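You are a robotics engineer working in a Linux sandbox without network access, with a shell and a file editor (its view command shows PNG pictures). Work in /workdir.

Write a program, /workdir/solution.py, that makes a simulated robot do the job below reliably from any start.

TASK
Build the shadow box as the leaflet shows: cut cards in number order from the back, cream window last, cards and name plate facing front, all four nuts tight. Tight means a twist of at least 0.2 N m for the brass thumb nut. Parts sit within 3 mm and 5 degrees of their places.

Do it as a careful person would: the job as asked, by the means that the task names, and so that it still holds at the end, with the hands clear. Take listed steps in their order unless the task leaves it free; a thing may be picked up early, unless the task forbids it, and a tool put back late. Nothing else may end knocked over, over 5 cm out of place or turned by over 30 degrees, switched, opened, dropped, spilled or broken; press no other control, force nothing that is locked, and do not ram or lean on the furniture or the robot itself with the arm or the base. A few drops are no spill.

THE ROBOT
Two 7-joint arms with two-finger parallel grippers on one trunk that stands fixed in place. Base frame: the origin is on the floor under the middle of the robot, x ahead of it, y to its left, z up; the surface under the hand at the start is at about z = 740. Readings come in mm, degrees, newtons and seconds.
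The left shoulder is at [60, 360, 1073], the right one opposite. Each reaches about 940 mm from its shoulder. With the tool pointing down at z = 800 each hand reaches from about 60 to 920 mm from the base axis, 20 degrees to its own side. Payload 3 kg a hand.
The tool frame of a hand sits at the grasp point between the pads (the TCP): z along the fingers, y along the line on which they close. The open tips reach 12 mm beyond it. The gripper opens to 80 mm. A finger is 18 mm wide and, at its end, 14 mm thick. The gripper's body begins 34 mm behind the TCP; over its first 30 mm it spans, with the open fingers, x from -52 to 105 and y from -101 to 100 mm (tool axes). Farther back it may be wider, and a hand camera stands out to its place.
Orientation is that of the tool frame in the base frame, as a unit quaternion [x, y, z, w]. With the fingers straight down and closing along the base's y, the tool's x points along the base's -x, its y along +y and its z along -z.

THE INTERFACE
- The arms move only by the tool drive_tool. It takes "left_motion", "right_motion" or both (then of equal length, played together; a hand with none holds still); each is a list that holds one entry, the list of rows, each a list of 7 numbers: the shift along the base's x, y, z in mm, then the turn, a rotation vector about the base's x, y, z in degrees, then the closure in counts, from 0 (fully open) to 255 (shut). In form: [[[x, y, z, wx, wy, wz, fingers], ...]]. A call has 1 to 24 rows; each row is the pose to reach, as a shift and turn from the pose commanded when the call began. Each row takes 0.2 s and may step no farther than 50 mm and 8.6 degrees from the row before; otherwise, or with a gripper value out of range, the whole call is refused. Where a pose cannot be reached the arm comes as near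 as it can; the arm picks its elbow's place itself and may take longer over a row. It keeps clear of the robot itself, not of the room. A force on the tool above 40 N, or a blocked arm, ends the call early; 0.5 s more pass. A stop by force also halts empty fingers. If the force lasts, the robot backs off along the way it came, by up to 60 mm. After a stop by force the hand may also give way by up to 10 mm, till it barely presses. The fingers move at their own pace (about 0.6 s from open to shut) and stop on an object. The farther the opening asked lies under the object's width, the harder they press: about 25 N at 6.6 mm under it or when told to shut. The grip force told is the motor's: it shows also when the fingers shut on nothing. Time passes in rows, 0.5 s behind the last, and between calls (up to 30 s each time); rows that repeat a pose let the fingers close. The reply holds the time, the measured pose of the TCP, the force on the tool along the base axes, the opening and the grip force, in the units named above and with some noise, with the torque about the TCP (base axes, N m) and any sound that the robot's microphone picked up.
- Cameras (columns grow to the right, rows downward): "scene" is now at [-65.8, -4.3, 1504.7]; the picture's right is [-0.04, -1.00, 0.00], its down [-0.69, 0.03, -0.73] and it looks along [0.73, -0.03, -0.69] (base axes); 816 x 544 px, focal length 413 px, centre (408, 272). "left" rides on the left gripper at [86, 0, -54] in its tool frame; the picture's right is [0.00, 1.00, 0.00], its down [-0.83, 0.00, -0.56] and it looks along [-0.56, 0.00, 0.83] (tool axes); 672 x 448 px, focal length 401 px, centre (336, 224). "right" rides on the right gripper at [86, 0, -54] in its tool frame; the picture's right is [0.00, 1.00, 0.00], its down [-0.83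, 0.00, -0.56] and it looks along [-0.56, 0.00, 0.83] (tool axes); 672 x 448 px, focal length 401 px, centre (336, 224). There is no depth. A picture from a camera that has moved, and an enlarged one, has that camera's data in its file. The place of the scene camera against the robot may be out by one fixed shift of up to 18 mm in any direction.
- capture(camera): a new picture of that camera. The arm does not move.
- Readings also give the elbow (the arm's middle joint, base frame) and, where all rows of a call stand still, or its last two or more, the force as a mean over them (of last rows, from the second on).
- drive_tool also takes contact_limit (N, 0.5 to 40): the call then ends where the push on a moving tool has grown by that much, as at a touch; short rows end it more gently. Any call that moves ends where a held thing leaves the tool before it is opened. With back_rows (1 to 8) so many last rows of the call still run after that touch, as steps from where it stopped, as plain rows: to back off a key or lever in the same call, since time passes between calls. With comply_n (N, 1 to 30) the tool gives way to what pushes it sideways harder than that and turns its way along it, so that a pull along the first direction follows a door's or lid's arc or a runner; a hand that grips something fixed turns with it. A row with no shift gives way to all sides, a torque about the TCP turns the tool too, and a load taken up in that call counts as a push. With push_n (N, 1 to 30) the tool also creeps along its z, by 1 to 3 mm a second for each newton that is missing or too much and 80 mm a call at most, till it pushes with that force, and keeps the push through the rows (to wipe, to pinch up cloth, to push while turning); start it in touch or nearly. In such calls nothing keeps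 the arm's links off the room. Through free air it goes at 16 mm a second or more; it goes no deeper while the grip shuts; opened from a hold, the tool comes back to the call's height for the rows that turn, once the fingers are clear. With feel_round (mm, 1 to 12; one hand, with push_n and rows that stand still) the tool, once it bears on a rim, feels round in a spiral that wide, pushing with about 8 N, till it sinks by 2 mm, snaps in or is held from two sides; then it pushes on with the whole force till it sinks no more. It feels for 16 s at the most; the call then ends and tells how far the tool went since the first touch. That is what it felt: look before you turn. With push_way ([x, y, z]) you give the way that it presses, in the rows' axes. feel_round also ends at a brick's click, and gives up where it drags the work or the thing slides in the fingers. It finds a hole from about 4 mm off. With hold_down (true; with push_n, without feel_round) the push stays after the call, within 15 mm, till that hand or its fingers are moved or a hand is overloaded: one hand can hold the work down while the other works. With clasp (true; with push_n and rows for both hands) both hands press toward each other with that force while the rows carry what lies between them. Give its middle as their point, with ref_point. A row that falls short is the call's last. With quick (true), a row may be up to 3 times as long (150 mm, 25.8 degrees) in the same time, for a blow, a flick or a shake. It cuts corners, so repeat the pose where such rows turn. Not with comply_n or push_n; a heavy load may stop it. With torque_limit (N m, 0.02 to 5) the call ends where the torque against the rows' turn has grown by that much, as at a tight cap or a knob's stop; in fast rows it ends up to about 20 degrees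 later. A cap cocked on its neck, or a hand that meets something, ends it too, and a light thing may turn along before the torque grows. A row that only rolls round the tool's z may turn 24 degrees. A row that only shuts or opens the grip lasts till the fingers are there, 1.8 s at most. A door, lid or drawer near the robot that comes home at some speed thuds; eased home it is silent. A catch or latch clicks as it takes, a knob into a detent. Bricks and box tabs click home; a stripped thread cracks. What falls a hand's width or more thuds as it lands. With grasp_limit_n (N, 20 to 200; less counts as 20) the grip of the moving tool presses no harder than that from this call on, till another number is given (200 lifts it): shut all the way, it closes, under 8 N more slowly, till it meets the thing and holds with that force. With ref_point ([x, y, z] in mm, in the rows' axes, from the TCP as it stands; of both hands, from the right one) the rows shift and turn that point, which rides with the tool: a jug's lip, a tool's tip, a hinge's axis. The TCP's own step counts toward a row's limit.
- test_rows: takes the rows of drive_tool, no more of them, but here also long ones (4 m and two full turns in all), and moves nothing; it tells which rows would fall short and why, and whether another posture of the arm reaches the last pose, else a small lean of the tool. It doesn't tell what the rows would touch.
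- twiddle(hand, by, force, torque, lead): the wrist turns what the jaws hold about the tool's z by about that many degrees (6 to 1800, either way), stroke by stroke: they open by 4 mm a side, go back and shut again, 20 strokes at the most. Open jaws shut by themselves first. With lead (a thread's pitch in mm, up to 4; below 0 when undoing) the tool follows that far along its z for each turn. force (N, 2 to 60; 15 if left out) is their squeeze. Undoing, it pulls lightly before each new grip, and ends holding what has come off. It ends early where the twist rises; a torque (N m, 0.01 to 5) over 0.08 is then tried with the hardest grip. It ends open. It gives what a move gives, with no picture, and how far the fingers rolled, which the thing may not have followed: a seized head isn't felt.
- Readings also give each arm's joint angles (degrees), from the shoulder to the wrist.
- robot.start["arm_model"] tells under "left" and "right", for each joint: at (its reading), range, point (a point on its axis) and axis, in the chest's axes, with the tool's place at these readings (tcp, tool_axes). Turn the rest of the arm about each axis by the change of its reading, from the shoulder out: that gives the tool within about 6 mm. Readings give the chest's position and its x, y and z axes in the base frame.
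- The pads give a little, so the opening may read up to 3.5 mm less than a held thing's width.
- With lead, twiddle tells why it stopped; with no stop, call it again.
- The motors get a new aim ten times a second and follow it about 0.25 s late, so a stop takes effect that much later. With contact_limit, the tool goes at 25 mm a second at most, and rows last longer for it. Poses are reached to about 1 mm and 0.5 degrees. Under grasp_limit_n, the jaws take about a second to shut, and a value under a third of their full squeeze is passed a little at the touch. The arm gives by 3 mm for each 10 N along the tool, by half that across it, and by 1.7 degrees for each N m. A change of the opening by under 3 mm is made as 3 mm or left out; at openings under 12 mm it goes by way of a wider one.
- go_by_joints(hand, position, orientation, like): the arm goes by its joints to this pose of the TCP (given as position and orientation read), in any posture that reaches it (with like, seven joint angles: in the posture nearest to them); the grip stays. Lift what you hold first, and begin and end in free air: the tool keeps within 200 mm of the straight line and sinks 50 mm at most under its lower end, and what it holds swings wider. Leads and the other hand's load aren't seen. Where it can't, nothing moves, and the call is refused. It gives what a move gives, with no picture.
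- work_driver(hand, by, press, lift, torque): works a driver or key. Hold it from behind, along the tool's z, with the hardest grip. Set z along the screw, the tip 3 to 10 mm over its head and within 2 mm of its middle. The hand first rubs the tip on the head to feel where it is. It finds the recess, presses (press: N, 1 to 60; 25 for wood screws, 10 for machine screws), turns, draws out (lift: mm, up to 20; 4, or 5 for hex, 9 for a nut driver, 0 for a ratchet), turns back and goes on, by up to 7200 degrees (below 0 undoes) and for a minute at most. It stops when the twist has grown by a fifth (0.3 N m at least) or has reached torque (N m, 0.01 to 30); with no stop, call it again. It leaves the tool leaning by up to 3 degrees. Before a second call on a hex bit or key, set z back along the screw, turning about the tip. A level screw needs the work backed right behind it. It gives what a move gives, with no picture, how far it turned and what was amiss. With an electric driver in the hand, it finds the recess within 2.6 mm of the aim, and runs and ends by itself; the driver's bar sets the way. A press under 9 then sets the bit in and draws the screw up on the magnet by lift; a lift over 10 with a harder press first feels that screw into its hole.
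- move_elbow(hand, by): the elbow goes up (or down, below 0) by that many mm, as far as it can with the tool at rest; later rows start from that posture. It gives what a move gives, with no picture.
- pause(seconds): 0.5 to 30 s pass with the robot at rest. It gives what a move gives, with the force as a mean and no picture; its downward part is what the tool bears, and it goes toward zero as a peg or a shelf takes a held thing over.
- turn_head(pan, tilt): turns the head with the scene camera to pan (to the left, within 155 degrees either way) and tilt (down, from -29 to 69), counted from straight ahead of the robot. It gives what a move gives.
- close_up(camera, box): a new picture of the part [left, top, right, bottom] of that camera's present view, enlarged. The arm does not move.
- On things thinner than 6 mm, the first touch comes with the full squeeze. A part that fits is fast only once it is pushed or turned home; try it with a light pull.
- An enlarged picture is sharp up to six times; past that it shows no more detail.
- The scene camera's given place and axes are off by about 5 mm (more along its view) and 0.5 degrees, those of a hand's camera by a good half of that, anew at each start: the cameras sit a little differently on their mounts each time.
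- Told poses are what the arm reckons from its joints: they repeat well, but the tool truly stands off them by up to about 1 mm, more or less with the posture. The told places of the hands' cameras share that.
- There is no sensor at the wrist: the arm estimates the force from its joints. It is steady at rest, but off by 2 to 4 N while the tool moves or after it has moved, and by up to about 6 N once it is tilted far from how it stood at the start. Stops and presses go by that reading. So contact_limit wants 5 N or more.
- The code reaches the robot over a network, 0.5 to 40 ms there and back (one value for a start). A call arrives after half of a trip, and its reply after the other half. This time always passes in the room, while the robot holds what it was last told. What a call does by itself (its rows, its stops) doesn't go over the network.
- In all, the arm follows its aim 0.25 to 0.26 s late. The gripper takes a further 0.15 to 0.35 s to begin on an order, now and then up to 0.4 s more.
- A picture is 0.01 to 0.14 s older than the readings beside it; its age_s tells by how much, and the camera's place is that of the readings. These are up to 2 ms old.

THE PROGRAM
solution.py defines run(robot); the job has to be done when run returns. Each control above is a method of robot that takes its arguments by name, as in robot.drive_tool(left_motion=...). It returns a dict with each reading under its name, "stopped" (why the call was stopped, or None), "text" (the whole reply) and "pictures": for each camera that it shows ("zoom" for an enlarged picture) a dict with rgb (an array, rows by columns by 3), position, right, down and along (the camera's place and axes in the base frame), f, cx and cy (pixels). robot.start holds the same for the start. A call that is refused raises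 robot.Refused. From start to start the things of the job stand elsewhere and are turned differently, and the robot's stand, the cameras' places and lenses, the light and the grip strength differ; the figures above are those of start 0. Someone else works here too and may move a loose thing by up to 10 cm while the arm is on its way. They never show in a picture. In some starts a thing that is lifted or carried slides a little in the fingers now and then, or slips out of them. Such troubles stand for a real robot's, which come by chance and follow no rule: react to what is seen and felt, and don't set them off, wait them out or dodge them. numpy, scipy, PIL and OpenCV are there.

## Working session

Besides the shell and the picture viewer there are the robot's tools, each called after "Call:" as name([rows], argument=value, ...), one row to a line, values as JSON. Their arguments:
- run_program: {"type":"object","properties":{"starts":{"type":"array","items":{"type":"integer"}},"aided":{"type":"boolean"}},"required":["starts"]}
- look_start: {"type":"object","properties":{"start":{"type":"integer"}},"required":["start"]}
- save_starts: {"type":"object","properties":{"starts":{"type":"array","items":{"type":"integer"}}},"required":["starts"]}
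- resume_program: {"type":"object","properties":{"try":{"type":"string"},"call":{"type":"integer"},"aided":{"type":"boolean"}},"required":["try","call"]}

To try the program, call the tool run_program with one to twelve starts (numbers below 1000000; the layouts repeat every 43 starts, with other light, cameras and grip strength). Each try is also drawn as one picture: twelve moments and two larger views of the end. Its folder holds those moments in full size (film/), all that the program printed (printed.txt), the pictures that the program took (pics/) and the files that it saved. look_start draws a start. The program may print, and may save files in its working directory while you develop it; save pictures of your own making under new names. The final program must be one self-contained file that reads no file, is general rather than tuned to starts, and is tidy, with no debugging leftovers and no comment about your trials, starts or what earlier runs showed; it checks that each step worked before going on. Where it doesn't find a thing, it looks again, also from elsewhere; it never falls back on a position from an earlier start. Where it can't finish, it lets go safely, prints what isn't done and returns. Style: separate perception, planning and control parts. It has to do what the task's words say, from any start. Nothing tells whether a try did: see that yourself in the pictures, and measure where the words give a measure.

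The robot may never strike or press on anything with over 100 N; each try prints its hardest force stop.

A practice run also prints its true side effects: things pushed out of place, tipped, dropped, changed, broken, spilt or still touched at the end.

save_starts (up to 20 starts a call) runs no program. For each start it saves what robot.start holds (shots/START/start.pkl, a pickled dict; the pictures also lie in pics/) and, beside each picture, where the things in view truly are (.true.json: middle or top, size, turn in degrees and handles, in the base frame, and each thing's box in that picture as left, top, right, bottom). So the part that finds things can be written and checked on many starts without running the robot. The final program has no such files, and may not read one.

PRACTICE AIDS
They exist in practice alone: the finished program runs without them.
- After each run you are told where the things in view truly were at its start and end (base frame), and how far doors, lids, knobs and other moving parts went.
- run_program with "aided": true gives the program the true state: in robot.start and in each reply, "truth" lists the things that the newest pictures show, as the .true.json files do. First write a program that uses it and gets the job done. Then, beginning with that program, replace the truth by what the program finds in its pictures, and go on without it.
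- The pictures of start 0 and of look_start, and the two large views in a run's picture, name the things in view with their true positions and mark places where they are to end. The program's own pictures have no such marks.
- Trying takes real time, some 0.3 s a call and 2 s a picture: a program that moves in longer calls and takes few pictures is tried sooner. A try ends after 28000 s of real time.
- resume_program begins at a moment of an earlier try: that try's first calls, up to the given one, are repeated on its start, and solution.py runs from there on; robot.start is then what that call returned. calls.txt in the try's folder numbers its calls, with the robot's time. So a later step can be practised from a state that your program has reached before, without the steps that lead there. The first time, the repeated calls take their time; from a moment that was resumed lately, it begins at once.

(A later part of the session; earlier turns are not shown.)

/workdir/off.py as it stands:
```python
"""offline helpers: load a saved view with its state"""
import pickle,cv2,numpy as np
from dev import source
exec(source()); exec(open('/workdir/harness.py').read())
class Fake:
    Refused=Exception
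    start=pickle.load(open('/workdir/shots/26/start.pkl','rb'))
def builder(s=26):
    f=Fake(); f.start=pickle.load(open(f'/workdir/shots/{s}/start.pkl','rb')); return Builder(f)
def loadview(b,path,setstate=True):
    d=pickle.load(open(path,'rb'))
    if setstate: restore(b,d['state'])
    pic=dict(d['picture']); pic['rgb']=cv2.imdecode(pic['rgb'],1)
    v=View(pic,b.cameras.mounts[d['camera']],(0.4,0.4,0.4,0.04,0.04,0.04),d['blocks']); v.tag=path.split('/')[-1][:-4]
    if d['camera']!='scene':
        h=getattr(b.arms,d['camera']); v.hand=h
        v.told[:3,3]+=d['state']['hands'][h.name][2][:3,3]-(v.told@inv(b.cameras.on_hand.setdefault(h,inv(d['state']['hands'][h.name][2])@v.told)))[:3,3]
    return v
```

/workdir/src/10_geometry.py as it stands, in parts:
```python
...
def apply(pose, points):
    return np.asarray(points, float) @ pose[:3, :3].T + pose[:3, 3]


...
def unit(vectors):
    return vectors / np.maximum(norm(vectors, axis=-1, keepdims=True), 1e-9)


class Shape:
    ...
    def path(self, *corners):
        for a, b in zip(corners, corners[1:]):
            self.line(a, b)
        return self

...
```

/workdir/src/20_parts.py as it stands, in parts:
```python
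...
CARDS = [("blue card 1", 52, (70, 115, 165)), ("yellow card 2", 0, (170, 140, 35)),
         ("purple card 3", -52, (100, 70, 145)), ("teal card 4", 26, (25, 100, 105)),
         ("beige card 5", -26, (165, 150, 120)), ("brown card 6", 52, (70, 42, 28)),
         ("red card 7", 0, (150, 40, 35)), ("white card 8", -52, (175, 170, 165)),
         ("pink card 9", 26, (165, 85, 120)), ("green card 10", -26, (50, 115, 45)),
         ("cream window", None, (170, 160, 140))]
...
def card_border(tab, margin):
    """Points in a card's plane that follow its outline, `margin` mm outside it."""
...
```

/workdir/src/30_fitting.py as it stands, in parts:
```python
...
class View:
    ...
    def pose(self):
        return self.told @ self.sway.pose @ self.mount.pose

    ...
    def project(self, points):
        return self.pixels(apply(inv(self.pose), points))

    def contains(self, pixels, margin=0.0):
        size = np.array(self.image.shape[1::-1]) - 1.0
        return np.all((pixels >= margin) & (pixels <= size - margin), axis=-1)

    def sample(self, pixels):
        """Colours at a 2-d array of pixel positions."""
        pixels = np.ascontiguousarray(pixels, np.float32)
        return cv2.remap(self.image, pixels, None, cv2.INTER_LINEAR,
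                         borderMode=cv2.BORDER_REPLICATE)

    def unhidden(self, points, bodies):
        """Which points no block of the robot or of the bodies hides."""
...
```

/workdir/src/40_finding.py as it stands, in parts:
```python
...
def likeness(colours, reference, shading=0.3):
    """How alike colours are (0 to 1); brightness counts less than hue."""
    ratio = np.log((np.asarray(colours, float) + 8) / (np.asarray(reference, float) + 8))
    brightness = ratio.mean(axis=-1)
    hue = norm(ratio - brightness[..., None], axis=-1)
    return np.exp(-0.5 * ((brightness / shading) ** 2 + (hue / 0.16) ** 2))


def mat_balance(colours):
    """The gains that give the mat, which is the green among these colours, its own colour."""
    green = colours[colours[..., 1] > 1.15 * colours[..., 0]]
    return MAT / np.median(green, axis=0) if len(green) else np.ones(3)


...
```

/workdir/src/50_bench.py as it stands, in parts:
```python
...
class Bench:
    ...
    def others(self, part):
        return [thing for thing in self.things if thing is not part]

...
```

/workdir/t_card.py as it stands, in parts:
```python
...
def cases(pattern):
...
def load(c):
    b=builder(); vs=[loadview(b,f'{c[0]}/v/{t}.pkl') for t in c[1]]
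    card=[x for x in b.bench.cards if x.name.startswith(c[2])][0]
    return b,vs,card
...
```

Call:
run_program(starts=[3,16,27,35], aided=true)

```text
start 3: the program ran to its end; ended at 670 s after 464 calls; force stops 0; side effects: none; picture: runs/055_start3/film.png
truly, at the start (base frame, mm): shadow box base middle [760.0, -83.0, 814.0], turned -89.0 degrees; grooved side middle [765.0, 72.0, 808.0], turned 90.0 degrees; grooved side middle [765.0, -469.0, 814.0], turned -90.0 degrees; blue cut card middle [837.0, 187.0, 807.0], turned -90.0 degrees; yellow cut card middle [672.0, 187.0, 807.0], turned -90.0 degrees; purple cut card middle [767.0, 187.0, 807.0], turned -90.0 degrees; teal cut card middle [885.0, 187.0, 807.0], turned -90.0 degrees; beige cut card middle [720.0, 187.0, 807.0], turned -90.0 degrees; brown cut card middle [814.0, 187.0, 807.0], turned -90.0 degrees; red cut card middle [649.0, 187.0, 807.0], turned -90.0 degrees; white cut card middle [743.0, 187.0, 807.0], turned -90.0 degrees; pink cut card middle [861.0, 187.0, 807.0], turned -90.0 degrees; green cut card middle [696.0, 187.0, 808.0], turned -90.0 degrees; cream window card middle [790.0, 187.0, 808.0], turned -90.0 degrees; clear top plate middle [813.0, -338.0, 784.0], turned -90.0 degrees; brass name plate middle [660.0, -338.0, 769.0], turned -90.0 degrees
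truly, at the end (base frame, mm): shadow box base middle [479.0, -89.0, 814.0], turned -90.0 degrees; grooved side middle [488.0, -6.0, 818.0], turned 90.0 degrees; grooved side middle [487.0, -174.0, 818.0], turned -90.0 degrees; blue cut card middle [542.0, -91.0, 817.0], turned -90.0 degrees; yellow cut card middle [531.0, -89.0, 817.0], turned -90.0 degrees; purple cut card middle [697.0, 185.0, 814.0], turned -92.0 degrees; teal cut card middle [509.0, -90.0, 817.0], turned -90.0 degrees; beige cut card middle [498.0, -90.0, 817.0], turned -90.0 degrees; brown cut card middle [748.0, 182.0, 808.0], turned -93.0 degrees; red cut card middle [547.0, 206.0, 760.0], turned -86.0 degrees; white cut card middle [677.0, 185.0, 807.0], turned -93.0 degrees; pink cut card middle [792.0, 179.0, 807.0], turned -93.0 degrees; green cut card middle [627.0, 187.0, 807.0], turned -93.0 degrees; cream window card middle [721.0, 183.0, 807.0], turned -93.0 degrees; clear top plate middle [813.0, -338.0, 784.0], turned -90.0 degrees; brass name plate middle [660.0, -338.0, 769.0], turned -90.0 degrees

[437 t=634] track rack () ['0436_scene', '0437_left'] 0.88 [701.72 183.76  -2.65] moved [0.22 0.02 0.04] 0.2s
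[437 t=634] measure ['0436_scene', '0437_left'] sway [-0.06  0.34  0.12] [ 0.09 -0.1   0.4 ]
       red card 7 0.97 [ 0.02  0.14  0.    0.01 -0.    0.01]
       rack 0.89 [-0.22  0.27  0.    0.    0.    0.02]
[438 t=640] STOPPED drive_tool stopped in row 23 (left hand): the force on the tool changed by as much as was asked; the commanded pose now l [626.5, 203.2, 861.9] [379.9, -500.0, 1000.5]
[439 t=641] feel limit 8 left -0.0 force [-2.  -3.  -1.3] at [634.3 203.  857.2]
[443 t=647] grip [(0.0, 22.6)]
Trying again: the fingers missed the red card 7.
[445 t=649] SETBACK the fingers missed the red card 7
[449 t=651] MARK lost8_449
[459 t=668] hunt ['0451_scene', '0453_left', '0455_left', '0457_left']
[459 t=668] measure ['0451_scene', '0453_left', '0455_left', '0457_left'] sway [ 0.12  0.09 -0.1 ] [ 0.1  -0.07  0.22]
       base 0.98 [0.21 0.11 0.   0.   0.   0.04]
       rack 0.95 [ 0.22 -0.11  0.    0.    0.   -0.06]
       tray 0.93 [0.69 0.66 0.   0.   0.   0.3 ]
[460 t=668] signs [np.float64(0.95), np.float64(0.32)] [740.0, 780.0]
[460 t=668] RESULT    460 red truth ([547.0, 206.0, 760.0], -86.0, 73) found (array([547., 206., 760.]), -3, 73, 'table')
[460 t=668] MARK fail8
[460 t=668] SETBACK the fingers cannot get at the red card 7
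blue card 1 drop None ok
   137 yellow truth ([656.0, 216.0, 819.0], -90.0, 17) found (array([656., 216., 819.]), 0, 17, 'table')
yellow card 2 drop 156 ok
   186 purple truth ([765.0, 189.0, 814.0], -90.0, 6) found (array([764., 190., 815.]), 1, 6, 'table')
purple card 3 drop 76 FAILED the fingers cannot get at the purple card 3
   234 teal truth ([804.0, 196.0, 819.0], -93.0, 16) found (array([804., 197., 819.]), -4, 16, 'table')
teal card 4 drop 72 ok
   283 beige truth ([639.0, 198.0, 819.0], -93.0, 17) found (array([639., 198., 819.]), -3, 17, 'table')
beige card 5 drop 95 ok
   333 brown truth ([734.0, 213.0, 818.0], -93.0, 16) found (array([734., 213., 818.]), -3, 16, 'table')
brown card 6 drop 132 FAILED the brown card 6 does not go in
   408 red truth ([613.0, 203.0, 815.0], -93.0, 29) found (array([613., 203., 815.]), -3, 29, 'table')
   433 red truth ([603.0, 204.0, 811.0], -93.0, 38) found (array([603., 204., 811.]), -3, 38, 'table')
   460 red truth ([547.0, 206.0, 760.0], -86.0, 73) found (array([547., 206., 760.]), -3, 73, 'table')
red card 7 drop 105 FAILED the fingers cannot get at the red card 7

start 16: the program ran to its end; ended at 744 s after 542 calls; force stops 0; side effects: none; picture: runs/055_start16/film.png
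truly, at the start (base frame, mm): shadow box base middle [669.0, -84.0, 814.0], turned -81.0 degrees; grooved side middle [665.0, 72.0, 808.0], turned 90.0 degrees; grooved side middle [665.0, -469.0, 814.0], turned -90.0 degrees; blue cut card middle [737.0, 187.0, 807.0], turned -90.0 degrees; yellow cut card middle [572.0, 187.0, 807.0], turned -90.0 degrees; purple cut card middle [667.0, 187.0, 807.0], turned -90.0 degrees; teal cut card middle [785.0, 187.0, 807.0], turned -90.0 degrees; beige cut card middle [620.0, 187.0, 807.0], turned -90.0 degrees; brown cut card middle [714.0, 187.0, 807.0], turned -90.0 degrees; red cut card middle [549.0, 187.0, 807.0], turned -90.0 degrees; white cut card middle [643.0, 187.0, 807.0], turned -90.0 degrees; pink cut card middle [761.0, 187.0, 807.0], turned -90.0 degrees; green cut card middle [596.0, 187.0, 808.0], turned -90.0 degrees; cream window card middle [690.0, 187.0, 808.0], turned -90.0 degrees; clear top plate middle [713.0, -338.0, 784.0], turned -90.0 degrees; brass name plate middle [560.0, -338.0, 769.0], turned -90.0 degrees
truly, at the end (base frame, mm): shadow box base middle [481.0, -91.0, 814.0], turned -89.0 degrees; grooved side middle [488.0, -7.0, 818.0], turned 91.0 degrees; grooved side middle [489.0, -175.0, 818.0], turned -89.0 degrees; blue cut card middle [544.0, -91.0, 817.0], turned -90.0 degrees; yellow cut card middle [533.0, -92.0, 817.0], turned -90.0 degrees; purple cut card middle [522.0, -92.0, 817.0], turned -90.0 degrees; teal cut card middle [511.0, -92.0, 817.0], turned -89.0 degrees; beige cut card middle [500.0, -92.0, 817.0], turned -90.0 degrees; brown cut card middle [733.0, 227.0, 805.0], turned -87.0 degrees; red cut card middle [463.0, -82.0, 887.0], turned -68.0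 degrees; white cut card middle [667.0, 186.0, 814.0], turned -91.0 degrees; pink cut card middle [763.0, 187.0, 807.0], turned -90.0 degrees; green cut card middle [592.0, 187.0, 807.0], turned -90.0 degrees; cream window card middle [692.0, 187.0, 807.0], turned -90.0 degrees; clear top plate middle [719.0, -347.0, 784.0], turned -85.0 degrees; brass name plate middle [567.0, -361.0, 769.0], turned -85.0 degrees
06 -0.03]
       right side 0.88 [-0.04 -0.04 -0.02  0.01 -0.07 -0.05]
[529 t=726] STOPPED drive_tool stopped in row 5 (left hand): the force on the tool changed by as much as was asked; the commanded pose now li [469.3, -140.4, 993.4] [380.1, -499.9, 1000.0]
[530 t=727] STOPPED drive_tool stopped in row 4 (left hand): the force on the tool changed by as much as was asked; the commanded pose now li [469.2, -138.5, 992.4] [380.1, -499.8, 1000.0]
[531 t=729] STOPPED drive_tool stopped in row 4 (left hand): the force on the tool changed by as much as was asked; the commanded pose now li [467.9, -136.7, 992.1] [380.1, -499.8, 1000.0]
[531 t=729] feel limit 7 left 19.1 force [ 1.8 -1.7  1. ] at [ 467.9 -136.7  992.1]
[531 t=729] MARK fail9
[531 t=729] SETBACK the white card 8 does not go in
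[536 t=736] STOPPED drive_tool stopped in row 5 (left hand): the force on the tool changed by as much as was asked; the commanded pose now li [644.0, 136.1, 878.1] [380.1, -499.8, 1000.0]
[537 t=737] STOPPED drive_tool stopped in row 3 (left hand): the force on the tool changed by as much as was asked; the commanded pose now li [643.5, 136.2, 878.1] [380.1, -499.8, 1000.0]
[537 t=737] feel limit 6 left 12.1 force [ 0.7 -1.2  0.9] at [643.5 136.2 878.1]
   115 blue truth ([739.0, 187.0, 807.0], -90.0, 3) found (array([737., 187., 807.]), 0, 2, 'rack')
blue card 1 drop 20 ok
   163 yellow truth ([556.0, 220.0, 819.0], -90.0, 17) found (array([557., 221., 819.]), 0, 17, 'table')
yellow card 2 drop 160 ok
   213 purple truth ([680.0, 194.0, 819.0], -90.0, 17) found (array([680., 194., 820.]), 0, 17, 'table')
purple card 3 drop 98 ok
   264 teal truth ([694.0, 136.0, 820.0], -90.0, 13) found (array([694., 136., 820.]), 0, 13, 'table')
teal card 4 drop 189 ok
   314 beige truth ([604.0, 198.0, 819.0], -90.0, 17) found (array([604., 198., 820.]), 0, 17, 'table')
beige card 5 drop 70 ok
   364 brown truth ([742.0, 223.0, 815.0], -90.0, 29) found (array([742., 223., 814.]), 0, 30, 'table')
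   389 brown truth ([733.0, 227.0, 805.0], -87.0, 47) found (array([733., 227., 805.]), 3, 47, 'table')
brown card 6 drop 168 FAILED the fingers cannot get at the brown card 6
   423 red truth ([547.0, 212.0, 816.0], -90.0, 7) found (array([547., 212., 817.]), 0, 5, 'table')
   452 red truth ([479.0, -90.0, 895.0], -92.0, 31) found (array([479., -90., 895.]), -2, 31, 'table')
red card 7 drop 142 FAILED the red card 7 is not in its place
white card 8 drop None FAILED the white card 8 does not go in

start 27: the program ran to its end; ended at 829 s after 611 calls; force stops 0; side effects: none; picture: runs/055_start27/film.png
truly, at the start (base frame, mm): shadow box base middle [627.0, -109.0, 814.0], turned 0.0 degrees; grooved side middle [665.0, 72.0, 808.0], turned 90.0 degrees; grooved side middle [665.0, -469.0, 814.0], turned -90.0 degrees; blue cut card middle [737.0, 187.0, 807.0], turned -90.0 degrees; yellow cut card middle [572.0, 187.0, 807.0], turned -90.0 degrees; purple cut card middle [667.0, 187.0, 807.0], turned -90.0 degrees; teal cut card middle [785.0, 187.0, 807.0], turned -90.0 degrees; beige cut card middle [620.0, 187.0, 807.0], turned -90.0 degrees; brown cut card middle [714.0, 187.0, 807.0], turned -90.0 degrees; red cut card middle [549.0, 187.0, 807.0], turned -90.0 degrees; white cut card middle [643.0, 187.0, 807.0], turned -90.0 degrees; pink cut card middle [761.0, 187.0, 807.0], turned -90.0 degrees; green cut card middle [596.0, 187.0, 808.0], turned -90.0 degrees; cream window card middle [690.0, 187.0, 808.0], turned -90.0 degrees; clear top plate middle [713.0, -338.0, 784.0], turned -90.0 degrees; brass name plate middle [560.0, -338.0, 769.0], turned -90.0 degrees
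truly, at the end (base frame, mm): shadow box base middle [481.0, -90.0, 814.0], turned -90.0 degrees; grooved side middle [489.0, -7.0, 818.0], turned 89.0 degrees; grooved side middle [487.0, -175.0, 818.0], turned -90.0 degrees; blue cut card middle [544.0, -92.0, 817.0], turned -90.0 degrees; yellow cut card middle [533.0, -91.0, 817.0], turned -91.0 degrees; purple cut card middle [521.0, -91.0, 817.0], turned -91.0 degrees; teal cut card middle [511.0, -91.0, 817.0], turned -91.0 degrees; beige cut card middle [499.0, -91.0, 817.0], turned -91.0 degrees; brown cut card middle [489.0, -90.0, 817.0], turned -90.0 degrees; red cut card middle [516.0, 226.0, 757.0], turned -102.0 degrees; white cut card middle [466.0, -91.0, 817.0], turned -91.0 degrees; pink cut card middle [455.0, -90.0, 817.0], turned -90.0 degrees; green cut card middle [665.0, 221.0, 768.0], turned -82.0 degrees; cream window card middle [752.0, 192.0, 767.0], turned -90.0 degrees; clear top plate middle [713.0, -338.0, 784.0], turned -90.0 degrees; brass name plate middle [560.0, -338.0, 769.0], turned -90.0 degrees
commanded pose now l [694.5, 191.0, 888.5] [380.0, -499.4, 999.6]
[587 t=804] feel limit 8 left 0.1 force [ 0.9 -0.4  0.3] at [698.4 191.7 877.1]
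[591 t=808] grip [(0.0, 28.1)]
Trying again: the fingers missed the cream window.
[593 t=810] SETBACK the fingers missed the cream window
[597 t=812] MARK lost12_597
[606 t=827] hunt ['0599_scene', '0601_left', '0603_left', '0605_left']
[606 t=827] measure ['0599_scene', '0601_left', '0603_left', '0605_left'] sway [ 0.11  0.28 -0.14] [ 0.04 -0.14  0.47]
       base 0.94 [-0.14  0.07  0.    0.    0.    0.03]
       rack 0.87 [-0.66  0.21  0.    0.    0.   -0.01]
       tray 0.99 [-0.28 -0.38  0.    0.    0.   -0.05]
[607 t=827] signs [np.float64(0.88), np.float64(0.88)] [766.0, 768.0]
[607 t=827] RESULT    607 cream truth ([752.0, 192.0, 767.0], -90.0, 90) found (array([752., 192., 768.]), 172, 90, 'table')
[607 t=827] MARK fail12
[607 t=827] SETBACK the fingers cannot get at the cream window
blue card 1 drop None ok
   140 yellow truth ([555.0, 211.0, 819.0], -90.0, 17) found (array([555., 211., 819.]), 0, 17, 'table')
yellow card 2 drop 129 ok
   189 purple truth ([680.0, 195.0, 819.0], -90.0, 16) found (array([680., 195., 820.]), 0, 17, 'table')
purple card 3 drop 31 ok
   251 teal truth ([769.0, 194.0, 818.0], -90.0, 14) found (array([769., 194., 818.]), 0, 14, 'table')
teal card 4 drop 32 ok
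   300 beige truth ([635.0, 209.0, 819.0], -92.0, 17) found (array([634., 209., 819.]), -2, 18, 'table')
beige card 5 drop 106 ok
   351 brown truth ([714.0, 188.0, 808.0], -90.0, 2) found (array([714., 187., 807.]), 0, 2, 'rack')
brown card 6 drop 99 ok
   399 red truth ([576.0, 226.0, 813.0], -90.0, 31) found (array([576., 226., 814.]), 0, 31, 'table')
   434 red truth ([516.0, 226.0, 757.0], -103.0, 73) found (array([515., 226., 758.]), -12, 73, 'table')
red card 7 drop 167 FAILED the fingers cannot get at the red card 7
   465 white truth ([642.0, 188.0, 807.0], -90.0, 0) found (array([644., 187., 807.]), 0, 2, 'rack')
white card 8 drop 26 ok
pink card 9 drop None ok
   534 green truth ([648.0, 221.0, 767.0], -86.0, 90) found (array([648., 221., 767.]), 115, 90, 'table')
green card 10 drop 135 FAILED the fingers cannot get at the green card 10
   572 cream truth ([693.0, 191.0, 821.0], -90.0, 0) found (array([693., 191., 820.]), 0, 0, 'table')
   607 cream truth ([752.0, 192.0, 767.0], -90.0, 90) found (array([752., 192., 768.]), 172, 90, 'table')
cream window drop 35 FAILED the fingers cannot get at the cream window

start 35: the program ran to its end; ended at 660 s after 477 calls; force stops 0; side effects: none; picture: runs/055_start35/film.png
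truly, at the start (base frame, mm): shadow box base middle [647.0, -138.0, 814.0], turned -79.0 degrees; grooved side middle [665.0, 22.0, 808.0], turned 90.0 degrees; grooved side middle [665.0, -519.0, 814.0], turned -90.0 degrees; blue cut card middle [737.0, 137.0, 807.0], turned -90.0 degrees; yellow cut card middle [572.0, 137.0, 807.0], turned -90.0 degrees; purple cut card middle [667.0, 137.0, 807.0], turned -90.0 degrees; teal cut card middle [785.0, 137.0, 807.0], turned -90.0 degrees; beige cut card middle [620.0, 137.0, 807.0], turned -90.0 degrees; brown cut card middle [714.0, 137.0, 807.0], turned -90.0 degrees; red cut card middle [549.0, 137.0, 807.0], turned -90.0 degrees; white cut card middle [643.0, 137.0, 807.0], turned -90.0 degrees; pink cut card middle [761.0, 137.0, 807.0], turned -90.0 degrees; green cut card middle [596.0, 137.0, 808.0], turned -90.0 degrees; cream window card middle [690.0, 137.0, 808.0], turned -90.0 degrees; clear top plate middle [713.0, -388.0, 784.0], turned -90.0 degrees; brass name plate middle [560.0, -388.0, 769.0], turned -90.0 degrees
truly, at the end (base frame, mm): shadow box base middle [482.0, -140.0, 814.0], turned -90.0 degrees; grooved side middle [490.0, -56.0, 818.0], turned 90.0 degrees; grooved side middle [490.0, -224.0, 818.0], turned -90.0 degrees; blue cut card middle [545.0, -140.0, 817.0], turned -90.0 degrees; yellow cut card middle [534.0, -140.0, 817.0], turned -90.0 degrees; purple cut card middle [523.0, -141.0, 817.0], turned -90.0 degrees; teal cut card middle [512.0, -140.0, 817.0], turned -90.0 degrees; beige cut card middle [501.0, -140.0, 817.0], turned -90.0 degrees; brown cut card middle [490.0, -140.0, 817.0], turned -90.0 degrees; red cut card middle [479.0, -140.0, 817.0], turned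 -90.0 degrees; white cut card middle [657.0, 157.0, 804.0], turned -90.0 degrees; pink cut card middle [720.0, 173.0, 805.0], turned -90.0 degrees; green cut card middle [446.0, -140.0, 817.0], turned -90.0 degrees; cream window card middle [435.0, -140.0, 817.0], turned -90.0 degrees; clear top plate middle [713.0, -388.0, 784.0], turned -90.0 degrees; brass name plate middle [560.0, -388.0, 769.0], turned -90.0 degrees
 () ['0458_scene', '0459_left'] 0.97 [667.17 136.73   0.05] moved [ 0.13 -0.55 -0.04] 0.1s
[459 t=636] measure ['0458_scene', '0459_left'] sway [-0.03  0.27 -0.12] [ 0.44 -0.04  0.33]
       cream window 0.96 [-0.51 -0.04 -0.03 -0.05 -4.87 -0.06]
       rack 0.96 [-0.07 -0.14  0.    0.    0.   -0.01]
[461 t=639] feel limit 8 left -0.6 force [-0.4 -2.   0. ] at [683.9 137.3 864. ]
[464 t=642] grip [(1.2, 26.9)]
[469 t=648] track base () ['0468_scene', '0469_left'] 0.94 [ 490.56 -139.49    0.03] moved [ 0.21 -0.04 -0.03] 0.2s
[469 t=648] measure ['0468_scene', '0469_left'] sway [-0.15  0.19 -0.01] [0.15 0.08 0.35]
       cream window 0.98 [-0.2   0.55  0.39  0.19  0.39 -0.  ]
       base 0.88 [-0.33  0.06  0.    0.    0.   -0.02]
       left side 0.99 [-0.4   0.07 -0.05  0.01  0.1   0.01]
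       right side 0.99 [ 0.25 -0.09  0.2   0.04 -0.    0.03]
[471 t=652] feel limit 7 left -0.8 force [ 0.7 -1.7  0.6] at [ 434.4 -139.5  970.3]
[472 t=657] feel limit 10.0 left 0.4 force [1.  0.6 1.8] at [ 434.1 -140.1  874.5]
[477 t=660] track base () ['0476_scene', '0477_left'] 0.84 [ 489.11 -138.99    0.06] moved [-1.12  0.44  0.04] 0.5s
[477 t=660] measure ['0476_scene', '0477_left'] sway [-0.11 -0.01 -0.31] [-0.37 -0.3   0.22]
       cream window 0.98 [ 0.26 -0.25  0.28  0.13  0.43  0.15]
       base 0.93 [ 0.75 -0.23  0.    0.    0.   -0.03]
       left side 0.99 [ 0.2  -0.36 -0.19  0.02 -0.07 -0.24]
       right side 0.98 [-0.01  0.05 -0.36 -0.04 -0.02  0.23]
[477 t=660] MARK install12
blue card 1 drop None ok
   136 yellow truth ([555.0, 166.0, 819.0], -90.0, 17) found (array([556., 166., 820.]), 0, 17, 'table')
yellow card 2 drop 129 ok
purple card 3 drop None ok
   206 teal truth ([768.0, 162.0, 819.0], -90.0, 17) found (array([768., 163., 819.]), 0, 17, 'table')
teal card 4 drop 114 ok
beige card 5 drop None ok
   277 brown truth ([697.0, 168.0, 819.0], -90.0, 16) found (array([697., 168., 820.]), 0, 16, 'table')
brown card 6 drop 158 ok
red card 7 drop None ok
   347 white truth ([669.0, 147.0, 816.0], -91.0, 27) found (array([668., 147., 816.]), 0, 26, 'table')
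   375 white truth ([658.0, 143.0, 808.0], -94.0, 42) found (array([657., 143., 808.]), -4, 42, 'table')
white card 8 drop 48 FAILED the fingers cannot get at the white card 8
   406 pink truth ([724.0, 177.0, 811.0], -91.0, 37) found (array([724., 177., 811.]), -1, 38, 'table')
pink card 9 drop 154 FAILED the fingers met something at the pink card 9
green card 10 drop None ok
cream window drop None ok
```

```bash
cd /workdir; awk '/RESULT +333/{f=1} f{print} /MARK fail7/{exit}' runs/055_start3/printed.txt | grep -v "side \|  base\|track" | cut -c1-170 | head -32; echo; awk '/RESULT +423/{f=1} f{print} /RESULT +452/{exit}' runs/055_start16/printed.txt | grep -v "side \|  base\|track" | cut -c1-170 | head -30; echo; awk '/RESULT +347/{f=1} f{print} /RESULT +375/{exit}' runs/055_start35/printed.txt | grep -v "side \|  base\|track" | cut -c1-170 | head -12
```

```text
[333 t=481] RESULT    333 brown truth ([734.0, 213.0, 818.0], -93.0, 16) found (array([734., 213., 818.]), -3, 16, 'table')
[335 t=488] feel limit 8 left 0.7 force [ 0.1 -1.1 -1. ] at [724.6 267.7 923.2]
[337 t=488] measure ['0336_scene', '0337_left'] sway [-0.04  0.31  0.04] [0.06 0.36 0.18]
       brown card 6 0.86 [-0.16 -0.08  0.03 -0.01 -0.01  0.05]
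       rack 0.85 [-0.51 -0.46  0.    0.    0.   -0.04]
       purple card 3 0.4 [ 0. -0.  0.  0.  0.  0.]
[338 t=491] feel limit 8 left 0.4 force [ 2.1 -0.5  1. ] at [722.4 264.4 875. ]
[342 t=496] grip [(1.2, 30.1)]
[347 t=502] measure ['0346_scene', '0347_left'] sway [-0.01  0.47  0.66] [-0.11 -0.08  0.14]
       brown card 6 0.96 [ 1.02  0.04 -5.49  7.07 -0.37  0.73]
[349 t=507] feel limit 7 left -0.2 force [ 1.7  1.1 -0.2] at [487.  -22.9 969.5]
[350 t=512] STOPPED drive_tool stopped in row 19 (left hand): the force on the tool changed by as much as was asked; the commanded pose now l [487.6, -23.2, 887.2] [380.0
[351 t=512] STOPPED drive_tool stopped in row 2 (left hand): the force on the tool changed by as much as was asked; the commanded pose now li [487.8, -23.5, 887.3] [380.0
[351 t=512] feel limit 10.0 left 14.6 force [ 0.2  0.  -0.5] at [487.8 -23.5 887.3]
Trying again: the brown card 6 does not go in.
[351 t=512] SETBACK the brown card 6 does not go in
[357 t=517] measure ['0356_scene', '0357_left'] sway [0.02 0.17 0.61] [-0.15 -0.    0.2 ]
       brown card 6 0.81 [-0.39  0.38  0.13  0.08 -0.06 -0.46]
[359 t=522] feel limit 7 left -0.4 force [ 1.2 -1.1  2.4] at [485.9 -23.2 969.1]
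[360 t=526] STOPPED drive_tool stopped in row 19 (left hand): the force on the tool changed by as much as was asked; the commanded pose now l [486.4, -24.4, 887.0] [380.0
[361 t=527] STOPPED drive_tool stopped in row 2 (left hand): the force on the tool changed by as much as was asked; the commanded pose now li [486.3, -23.3, 888.1] [380.0
[361 t=527] feel limit 10.0 left 15.6 force [1.4 0.1 0.3] at [486.3 -23.3 888.1]
Trying again: the brown card 6 does not go in.
[361 t=527] SETBACK the brown card 6 does not go in
[367 t=531] measure ['0366_scene', '0367_left'] sway [0.04 0.05 0.22] [-0.11 -0.15  0.14]
       brown card 6 0.94 [-0.05  0.09 -0.13  0.04  0.07 -0.06]
[369 t=535] feel limit 7 left -0.4 force [-1.5 -0.8  0.3] at [488.9 -24.8 969.2]
[370 t=540] STOPPED drive_tool stopped in row 19 (left hand): the force on the tool changed by as much as was asked; the commanded pose now l [488.3, -24.4, 887.0] [380.0
[371 t=541] STOPPED drive_tool stopped in row 3 (left hand): the force on the tool changed by as much as was asked; the commanded pose now li [488.1, -24.5, 887.0] [380.0
[371 t=541] feel limit 10.0 left 14.4 force [-0.7 -1.2 -0.8] at [488.1 -24.5 887. ]
[371 t=541] MARK fail7

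[423 t=589] RESULT    423 red truth ([547.0, 212.0, 816.0], -90.0, 7) found (array([547., 212., 817.]), 0, 5, 'table')
[425 t=596] feel limit 8 left 0.2 force [ 0.2 -1.   0.9] at [513.7 211.9 920.1]
[427 t=596] measure ['0426_scene', '0427_left'] sway [-0.05  0.48 -0.11] [-0.02 -0.01  0.42]
       red card 7 0.51 [ 0.17  0.27  0.05 -0.01  3.71  0.06]
       rack 0.96 [-0.4  -0.26  0.    0.    0.   -0.01]
[428 t=599] feel limit 8 left -0.2 force [-1.9 -1.   0.9] at [558.5 212.  873.4]
[432 t=603] grip [(1.0, 42.0)]
Trying again: the red card 7 has left the fingers.
[435 t=610] SETBACK the red card 7 has left the fingers
[441 t=613] MARK lost8_441
[451 t=635] hunt ['0443_scene', '0445_left', '0447_left', '0449_left']
[451 t=635] measure ['0443_scene', '0445_left', '0447_left', '0449_left'] sway [-0.4   0.24 -0.77] [0.14 0.02 0.44]
       rack 0.95 [ 0.52 -0.63  0.    0.    0.   -0.02]
       tray 0.63 [-1.31 -0.21  0.    0.    0.   -0.71]
[452 t=635] signs [np.float64(0.3), np.float64(0.31)] [808.0, 982.0]
[452 t=635] RESULT    452 red truth ([479.0, -90.0, 895.0], -92.0, 31) found (array([479., -90., 895.]), -2, 31, 'table')

[347 t=487] RESULT    347 white truth ([669.0, 147.0, 816.0], -91.0, 27) found (array([668., 147., 816.]), 0, 26, 'table')
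[349 t=494] feel limit 8 left 0.3 force [ 0.1 -0.6 -0.1] at [616.1  96.3 924.3]
[351 t=494] measure ['0350_scene', '0351_left'] sway [-0.03  0.14 -0.74] [ 0.37  0.22 -0.25]
       white card 8 0.96 [ 0.54 -0.19 -0.08  0.01  0.08  0.05]
       rack 0.97 [-0.2   0.09  0.    0.    0.    0.02]
[352 t=498] STOPPED drive_tool stopped in row 19 (left hand): the force on the tool changed by as much as was asked; the commanded pose now l [682.5, 95.1, 875.2] [380.0,
[353 t=499] STOPPED drive_tool stopped in row 3 (left hand): the force on the tool changed by as much as was asked; the commanded pose now li [682.9, 95.1, 875.3] [380.0,
[353 t=499] feel limit 8 left 7.8 force [ 0.4 -2.4  2. ] at [682.9  95.1 875.3]
Trying again: the fingers met something at the white card 8.
[353 t=499] SETBACK the fingers met something at the white card 8
[358 t=505] feel limit 8 left -1.5 force [ 0.8 -1.2  1.3] at [615.6  95.9 922.2]
[360 t=505] measure ['0359_scene', '0360_left'] sway [-0.12  0.16 -0.57] [ 0.45 -0.11  0.18]
```

```bash
cd /workdir; cat > t_card2.py <<'E'
from t_card import *
import collections
C=cases('runs/055*'); print(len(C)); D=collections.defaultdict(list); data=[]
for c in C:
    f=f'{c[0]}/v/{c[1][0]}_true.pk'
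    if not os.path.exists(f): continue
    b,vs,card=load(c); pose=pickle.load(open(f,'rb')); _,tab,paint=CARDS[b.bench.cards.index(card)]
    pts=apply(pose,card_border(tab,-3)); others=b.bench.others(card)
    for v in vs:
        px=v.project(pts); ok=v.contains(px)&v.unhidden(pts,others)
        facing=abs(unit(v.pose[:3,3]-pts.mean(0))@pose[:3,0])
        if ok.sum()>6 and facing>0.25:
            D[c[2]].append(np.r_[np.median(v.sample(px[None])[0][ok]*mat_balance(v.image),axis=0),'scene' in v.tag])
for k,v in D.items():
    v=np.array(v); paint=[p for n,_,p in CARDS if n.startswith(k)][0]
    print(k,paint,len(v)); 
    for r in v[np.argsort(v[:,:3].sum(1))][np.linspace(0,len(v)-1,5).astype(int)]: print('    ',r[:3].round(),int(r[3]),likeness(r[:3],paint,0.6).round(2),end='')
    print()
E
python3 t_card2.py
```

```text
34
blue (70, 115, 165) 3
     [ 73. 106. 137.] 0 0.63     [ 73. 106. 137.] 0 0.63     [ 83. 122. 149.] 0 0.53     [ 83. 122. 149.] 0 0.53     [ 92. 130. 161.] 1 0.47
yellow (170, 140, 35) 8
     [121.  97.  23.] 0 0.85     [124.  97.  26.] 0 0.8     [126.  99.  22.] 0 0.81     [126.  99.  28.] 0 0.76     [133. 109.  31.] 1 0.74
purple (100, 70, 145) 11
     [90. 73. 85.] 0 0.04     [119. 105. 103.] 0 0.01     [114.  96. 150.] 0 0.51     [123. 104. 157.] 0 0.42     [142. 120. 179.] 1 0.36
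teal (25, 100, 105) 6
     [40. 87. 85.] 1 0.02     [43. 90. 86.] 1 0.01     [43. 95. 94.] 1 0.03     [47. 96. 89.] 0 0.01     [ 53. 103.  99.] 0 0.01
beige (165, 150, 120) 8
     [111. 105.  79.] 1 0.81     [117. 106.  78.] 1 0.79     [130. 111.  84.] 0 0.8     [187. 174. 145.] 0 0.94     [214. 202. 170.] 1 0.84
brown (70, 42, 28) 14
     [63. 42. 29.] 0 0.83     [71. 46. 32.] 0 0.92     [95. 68. 51.] 0 0.52     [102.  72.  52.] 0 0.56     [118.  82.  60.] 1 0.5
red (150, 40, 35) 24
     [134.  47.  43.] 1 0.39     [153.  53.  50.] 0 0.41     [158.  55.  52.] 0 0.4     [173.  59.  55.] 1 0.47     [195.  68.  64.] 1 0.35
white (175, 170, 165) 11
     [160. 157. 150.] 0 0.99     [184. 178. 173.] 1 1.0     [196. 196. 190.] 0 0.97     [198. 199. 193.] 0 0.96     [239. 240. 232.] 1 0.86
green (50, 115, 45) 4
     [ 72. 127.  60.] 0 0.53     [ 72. 127.  60.] 0 0.53     [ 74. 133.  63.] 0 0.59     [ 76. 133.  65.] 0 0.5     [ 89. 155.  75.] 1 0.45
cream (170, 160, 140) 7
     [182. 175. 158.] 0 0.96     [190. 183. 168.] 0 0.93     [211. 204. 188.] 0 0.87     [219. 209. 192.] 0 0.88     [238. 234. 213.] 1 0.78
pink (165, 85, 120) 3
     [174. 101. 120.] 0 0.76     [174. 101. 120.] 0 0.76     [175. 102. 120.] 0 0.76     [175. 102. 120.] 0 0.76     [179. 106. 124.] 0 0.73
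```

```bash
cd /workdir; ls; wc -l src/*; ls runs | tail -50
```

```text
__pycache__
build.py
d1.py
d2.py
d3.py
d4.py
d5.py
d6.py
d7.py
d8.py
d9.py
dev.py
dims.py
dims2.py
dims3.py
drops.py
e1.py
e10.py
e11.py
e2.py
e3.py
e4.py
e5.py
e6.py
e7.py
e8.py
e9.py
ed.py
full.py
geo.py
harness.py
kin.py
knurl.py
knurl_dev.py
lib0.py
lib1.py
lint.py
mont.py
off.py
p1.py
p2.py
p3.py
p4.py
pics
quick.py
runs
shots
solution.py
src
src_old1
src_old2
src_old3
src_old4
start0
t1.py
t2.py
t3.py
t4.py
t_a.py
t_b.py
t_bot.py
t_c.py
t_c31.py
t_cal.py
t_cal2.py
t_card.py
t_card2.py
t_col.py
t_disc.py
t_dv.py
t_el.py
t_find.py
t_fing.py
t_h0.py
t_h1.py
t_h2.py
t_h3.py
t_h4.py
t_h5.py
t_h6.py
t_h7.py
t_m.py
t_np.py
t_sl.py
t_sv.py
t_sv2.py
t_tr.py
t_tray.py
t_tw.py
t_y.py
tab.py
   15 src/00_head.py
  151 src/10_geometry.py
  177 src/20_parts.py
  220 src/30_fitting.py
  153 src/40_finding.py
  314 src/50_bench.py
  338 src/60_planning.py
  195 src/70_control.py
  469 src/80_job.py
 2032 total
044_start20
044_start25
044_start27
044_start36
044_start5
044_start9
045_start0
045_start15
045_start20
045_start25
045_start27
045_start36
045_start5
045_start9
046_start100
046_start117
047_start74
048_start130
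048_start137
048_start144
048_start151
048_start158
048_start165
049_start130
049_start151
049_start158
049_start165
049_start172
049_start179
050_start201229
050_start40
050_start41
050_start42
050_start594419
050_start769762
051_start130
051_start151
052_start0
052_start130
052_start151
052_start165
053_start100
053_start130
053_start46
053_start769762
054_start100
055_start16
055_start27
055_start3
055_start35
```

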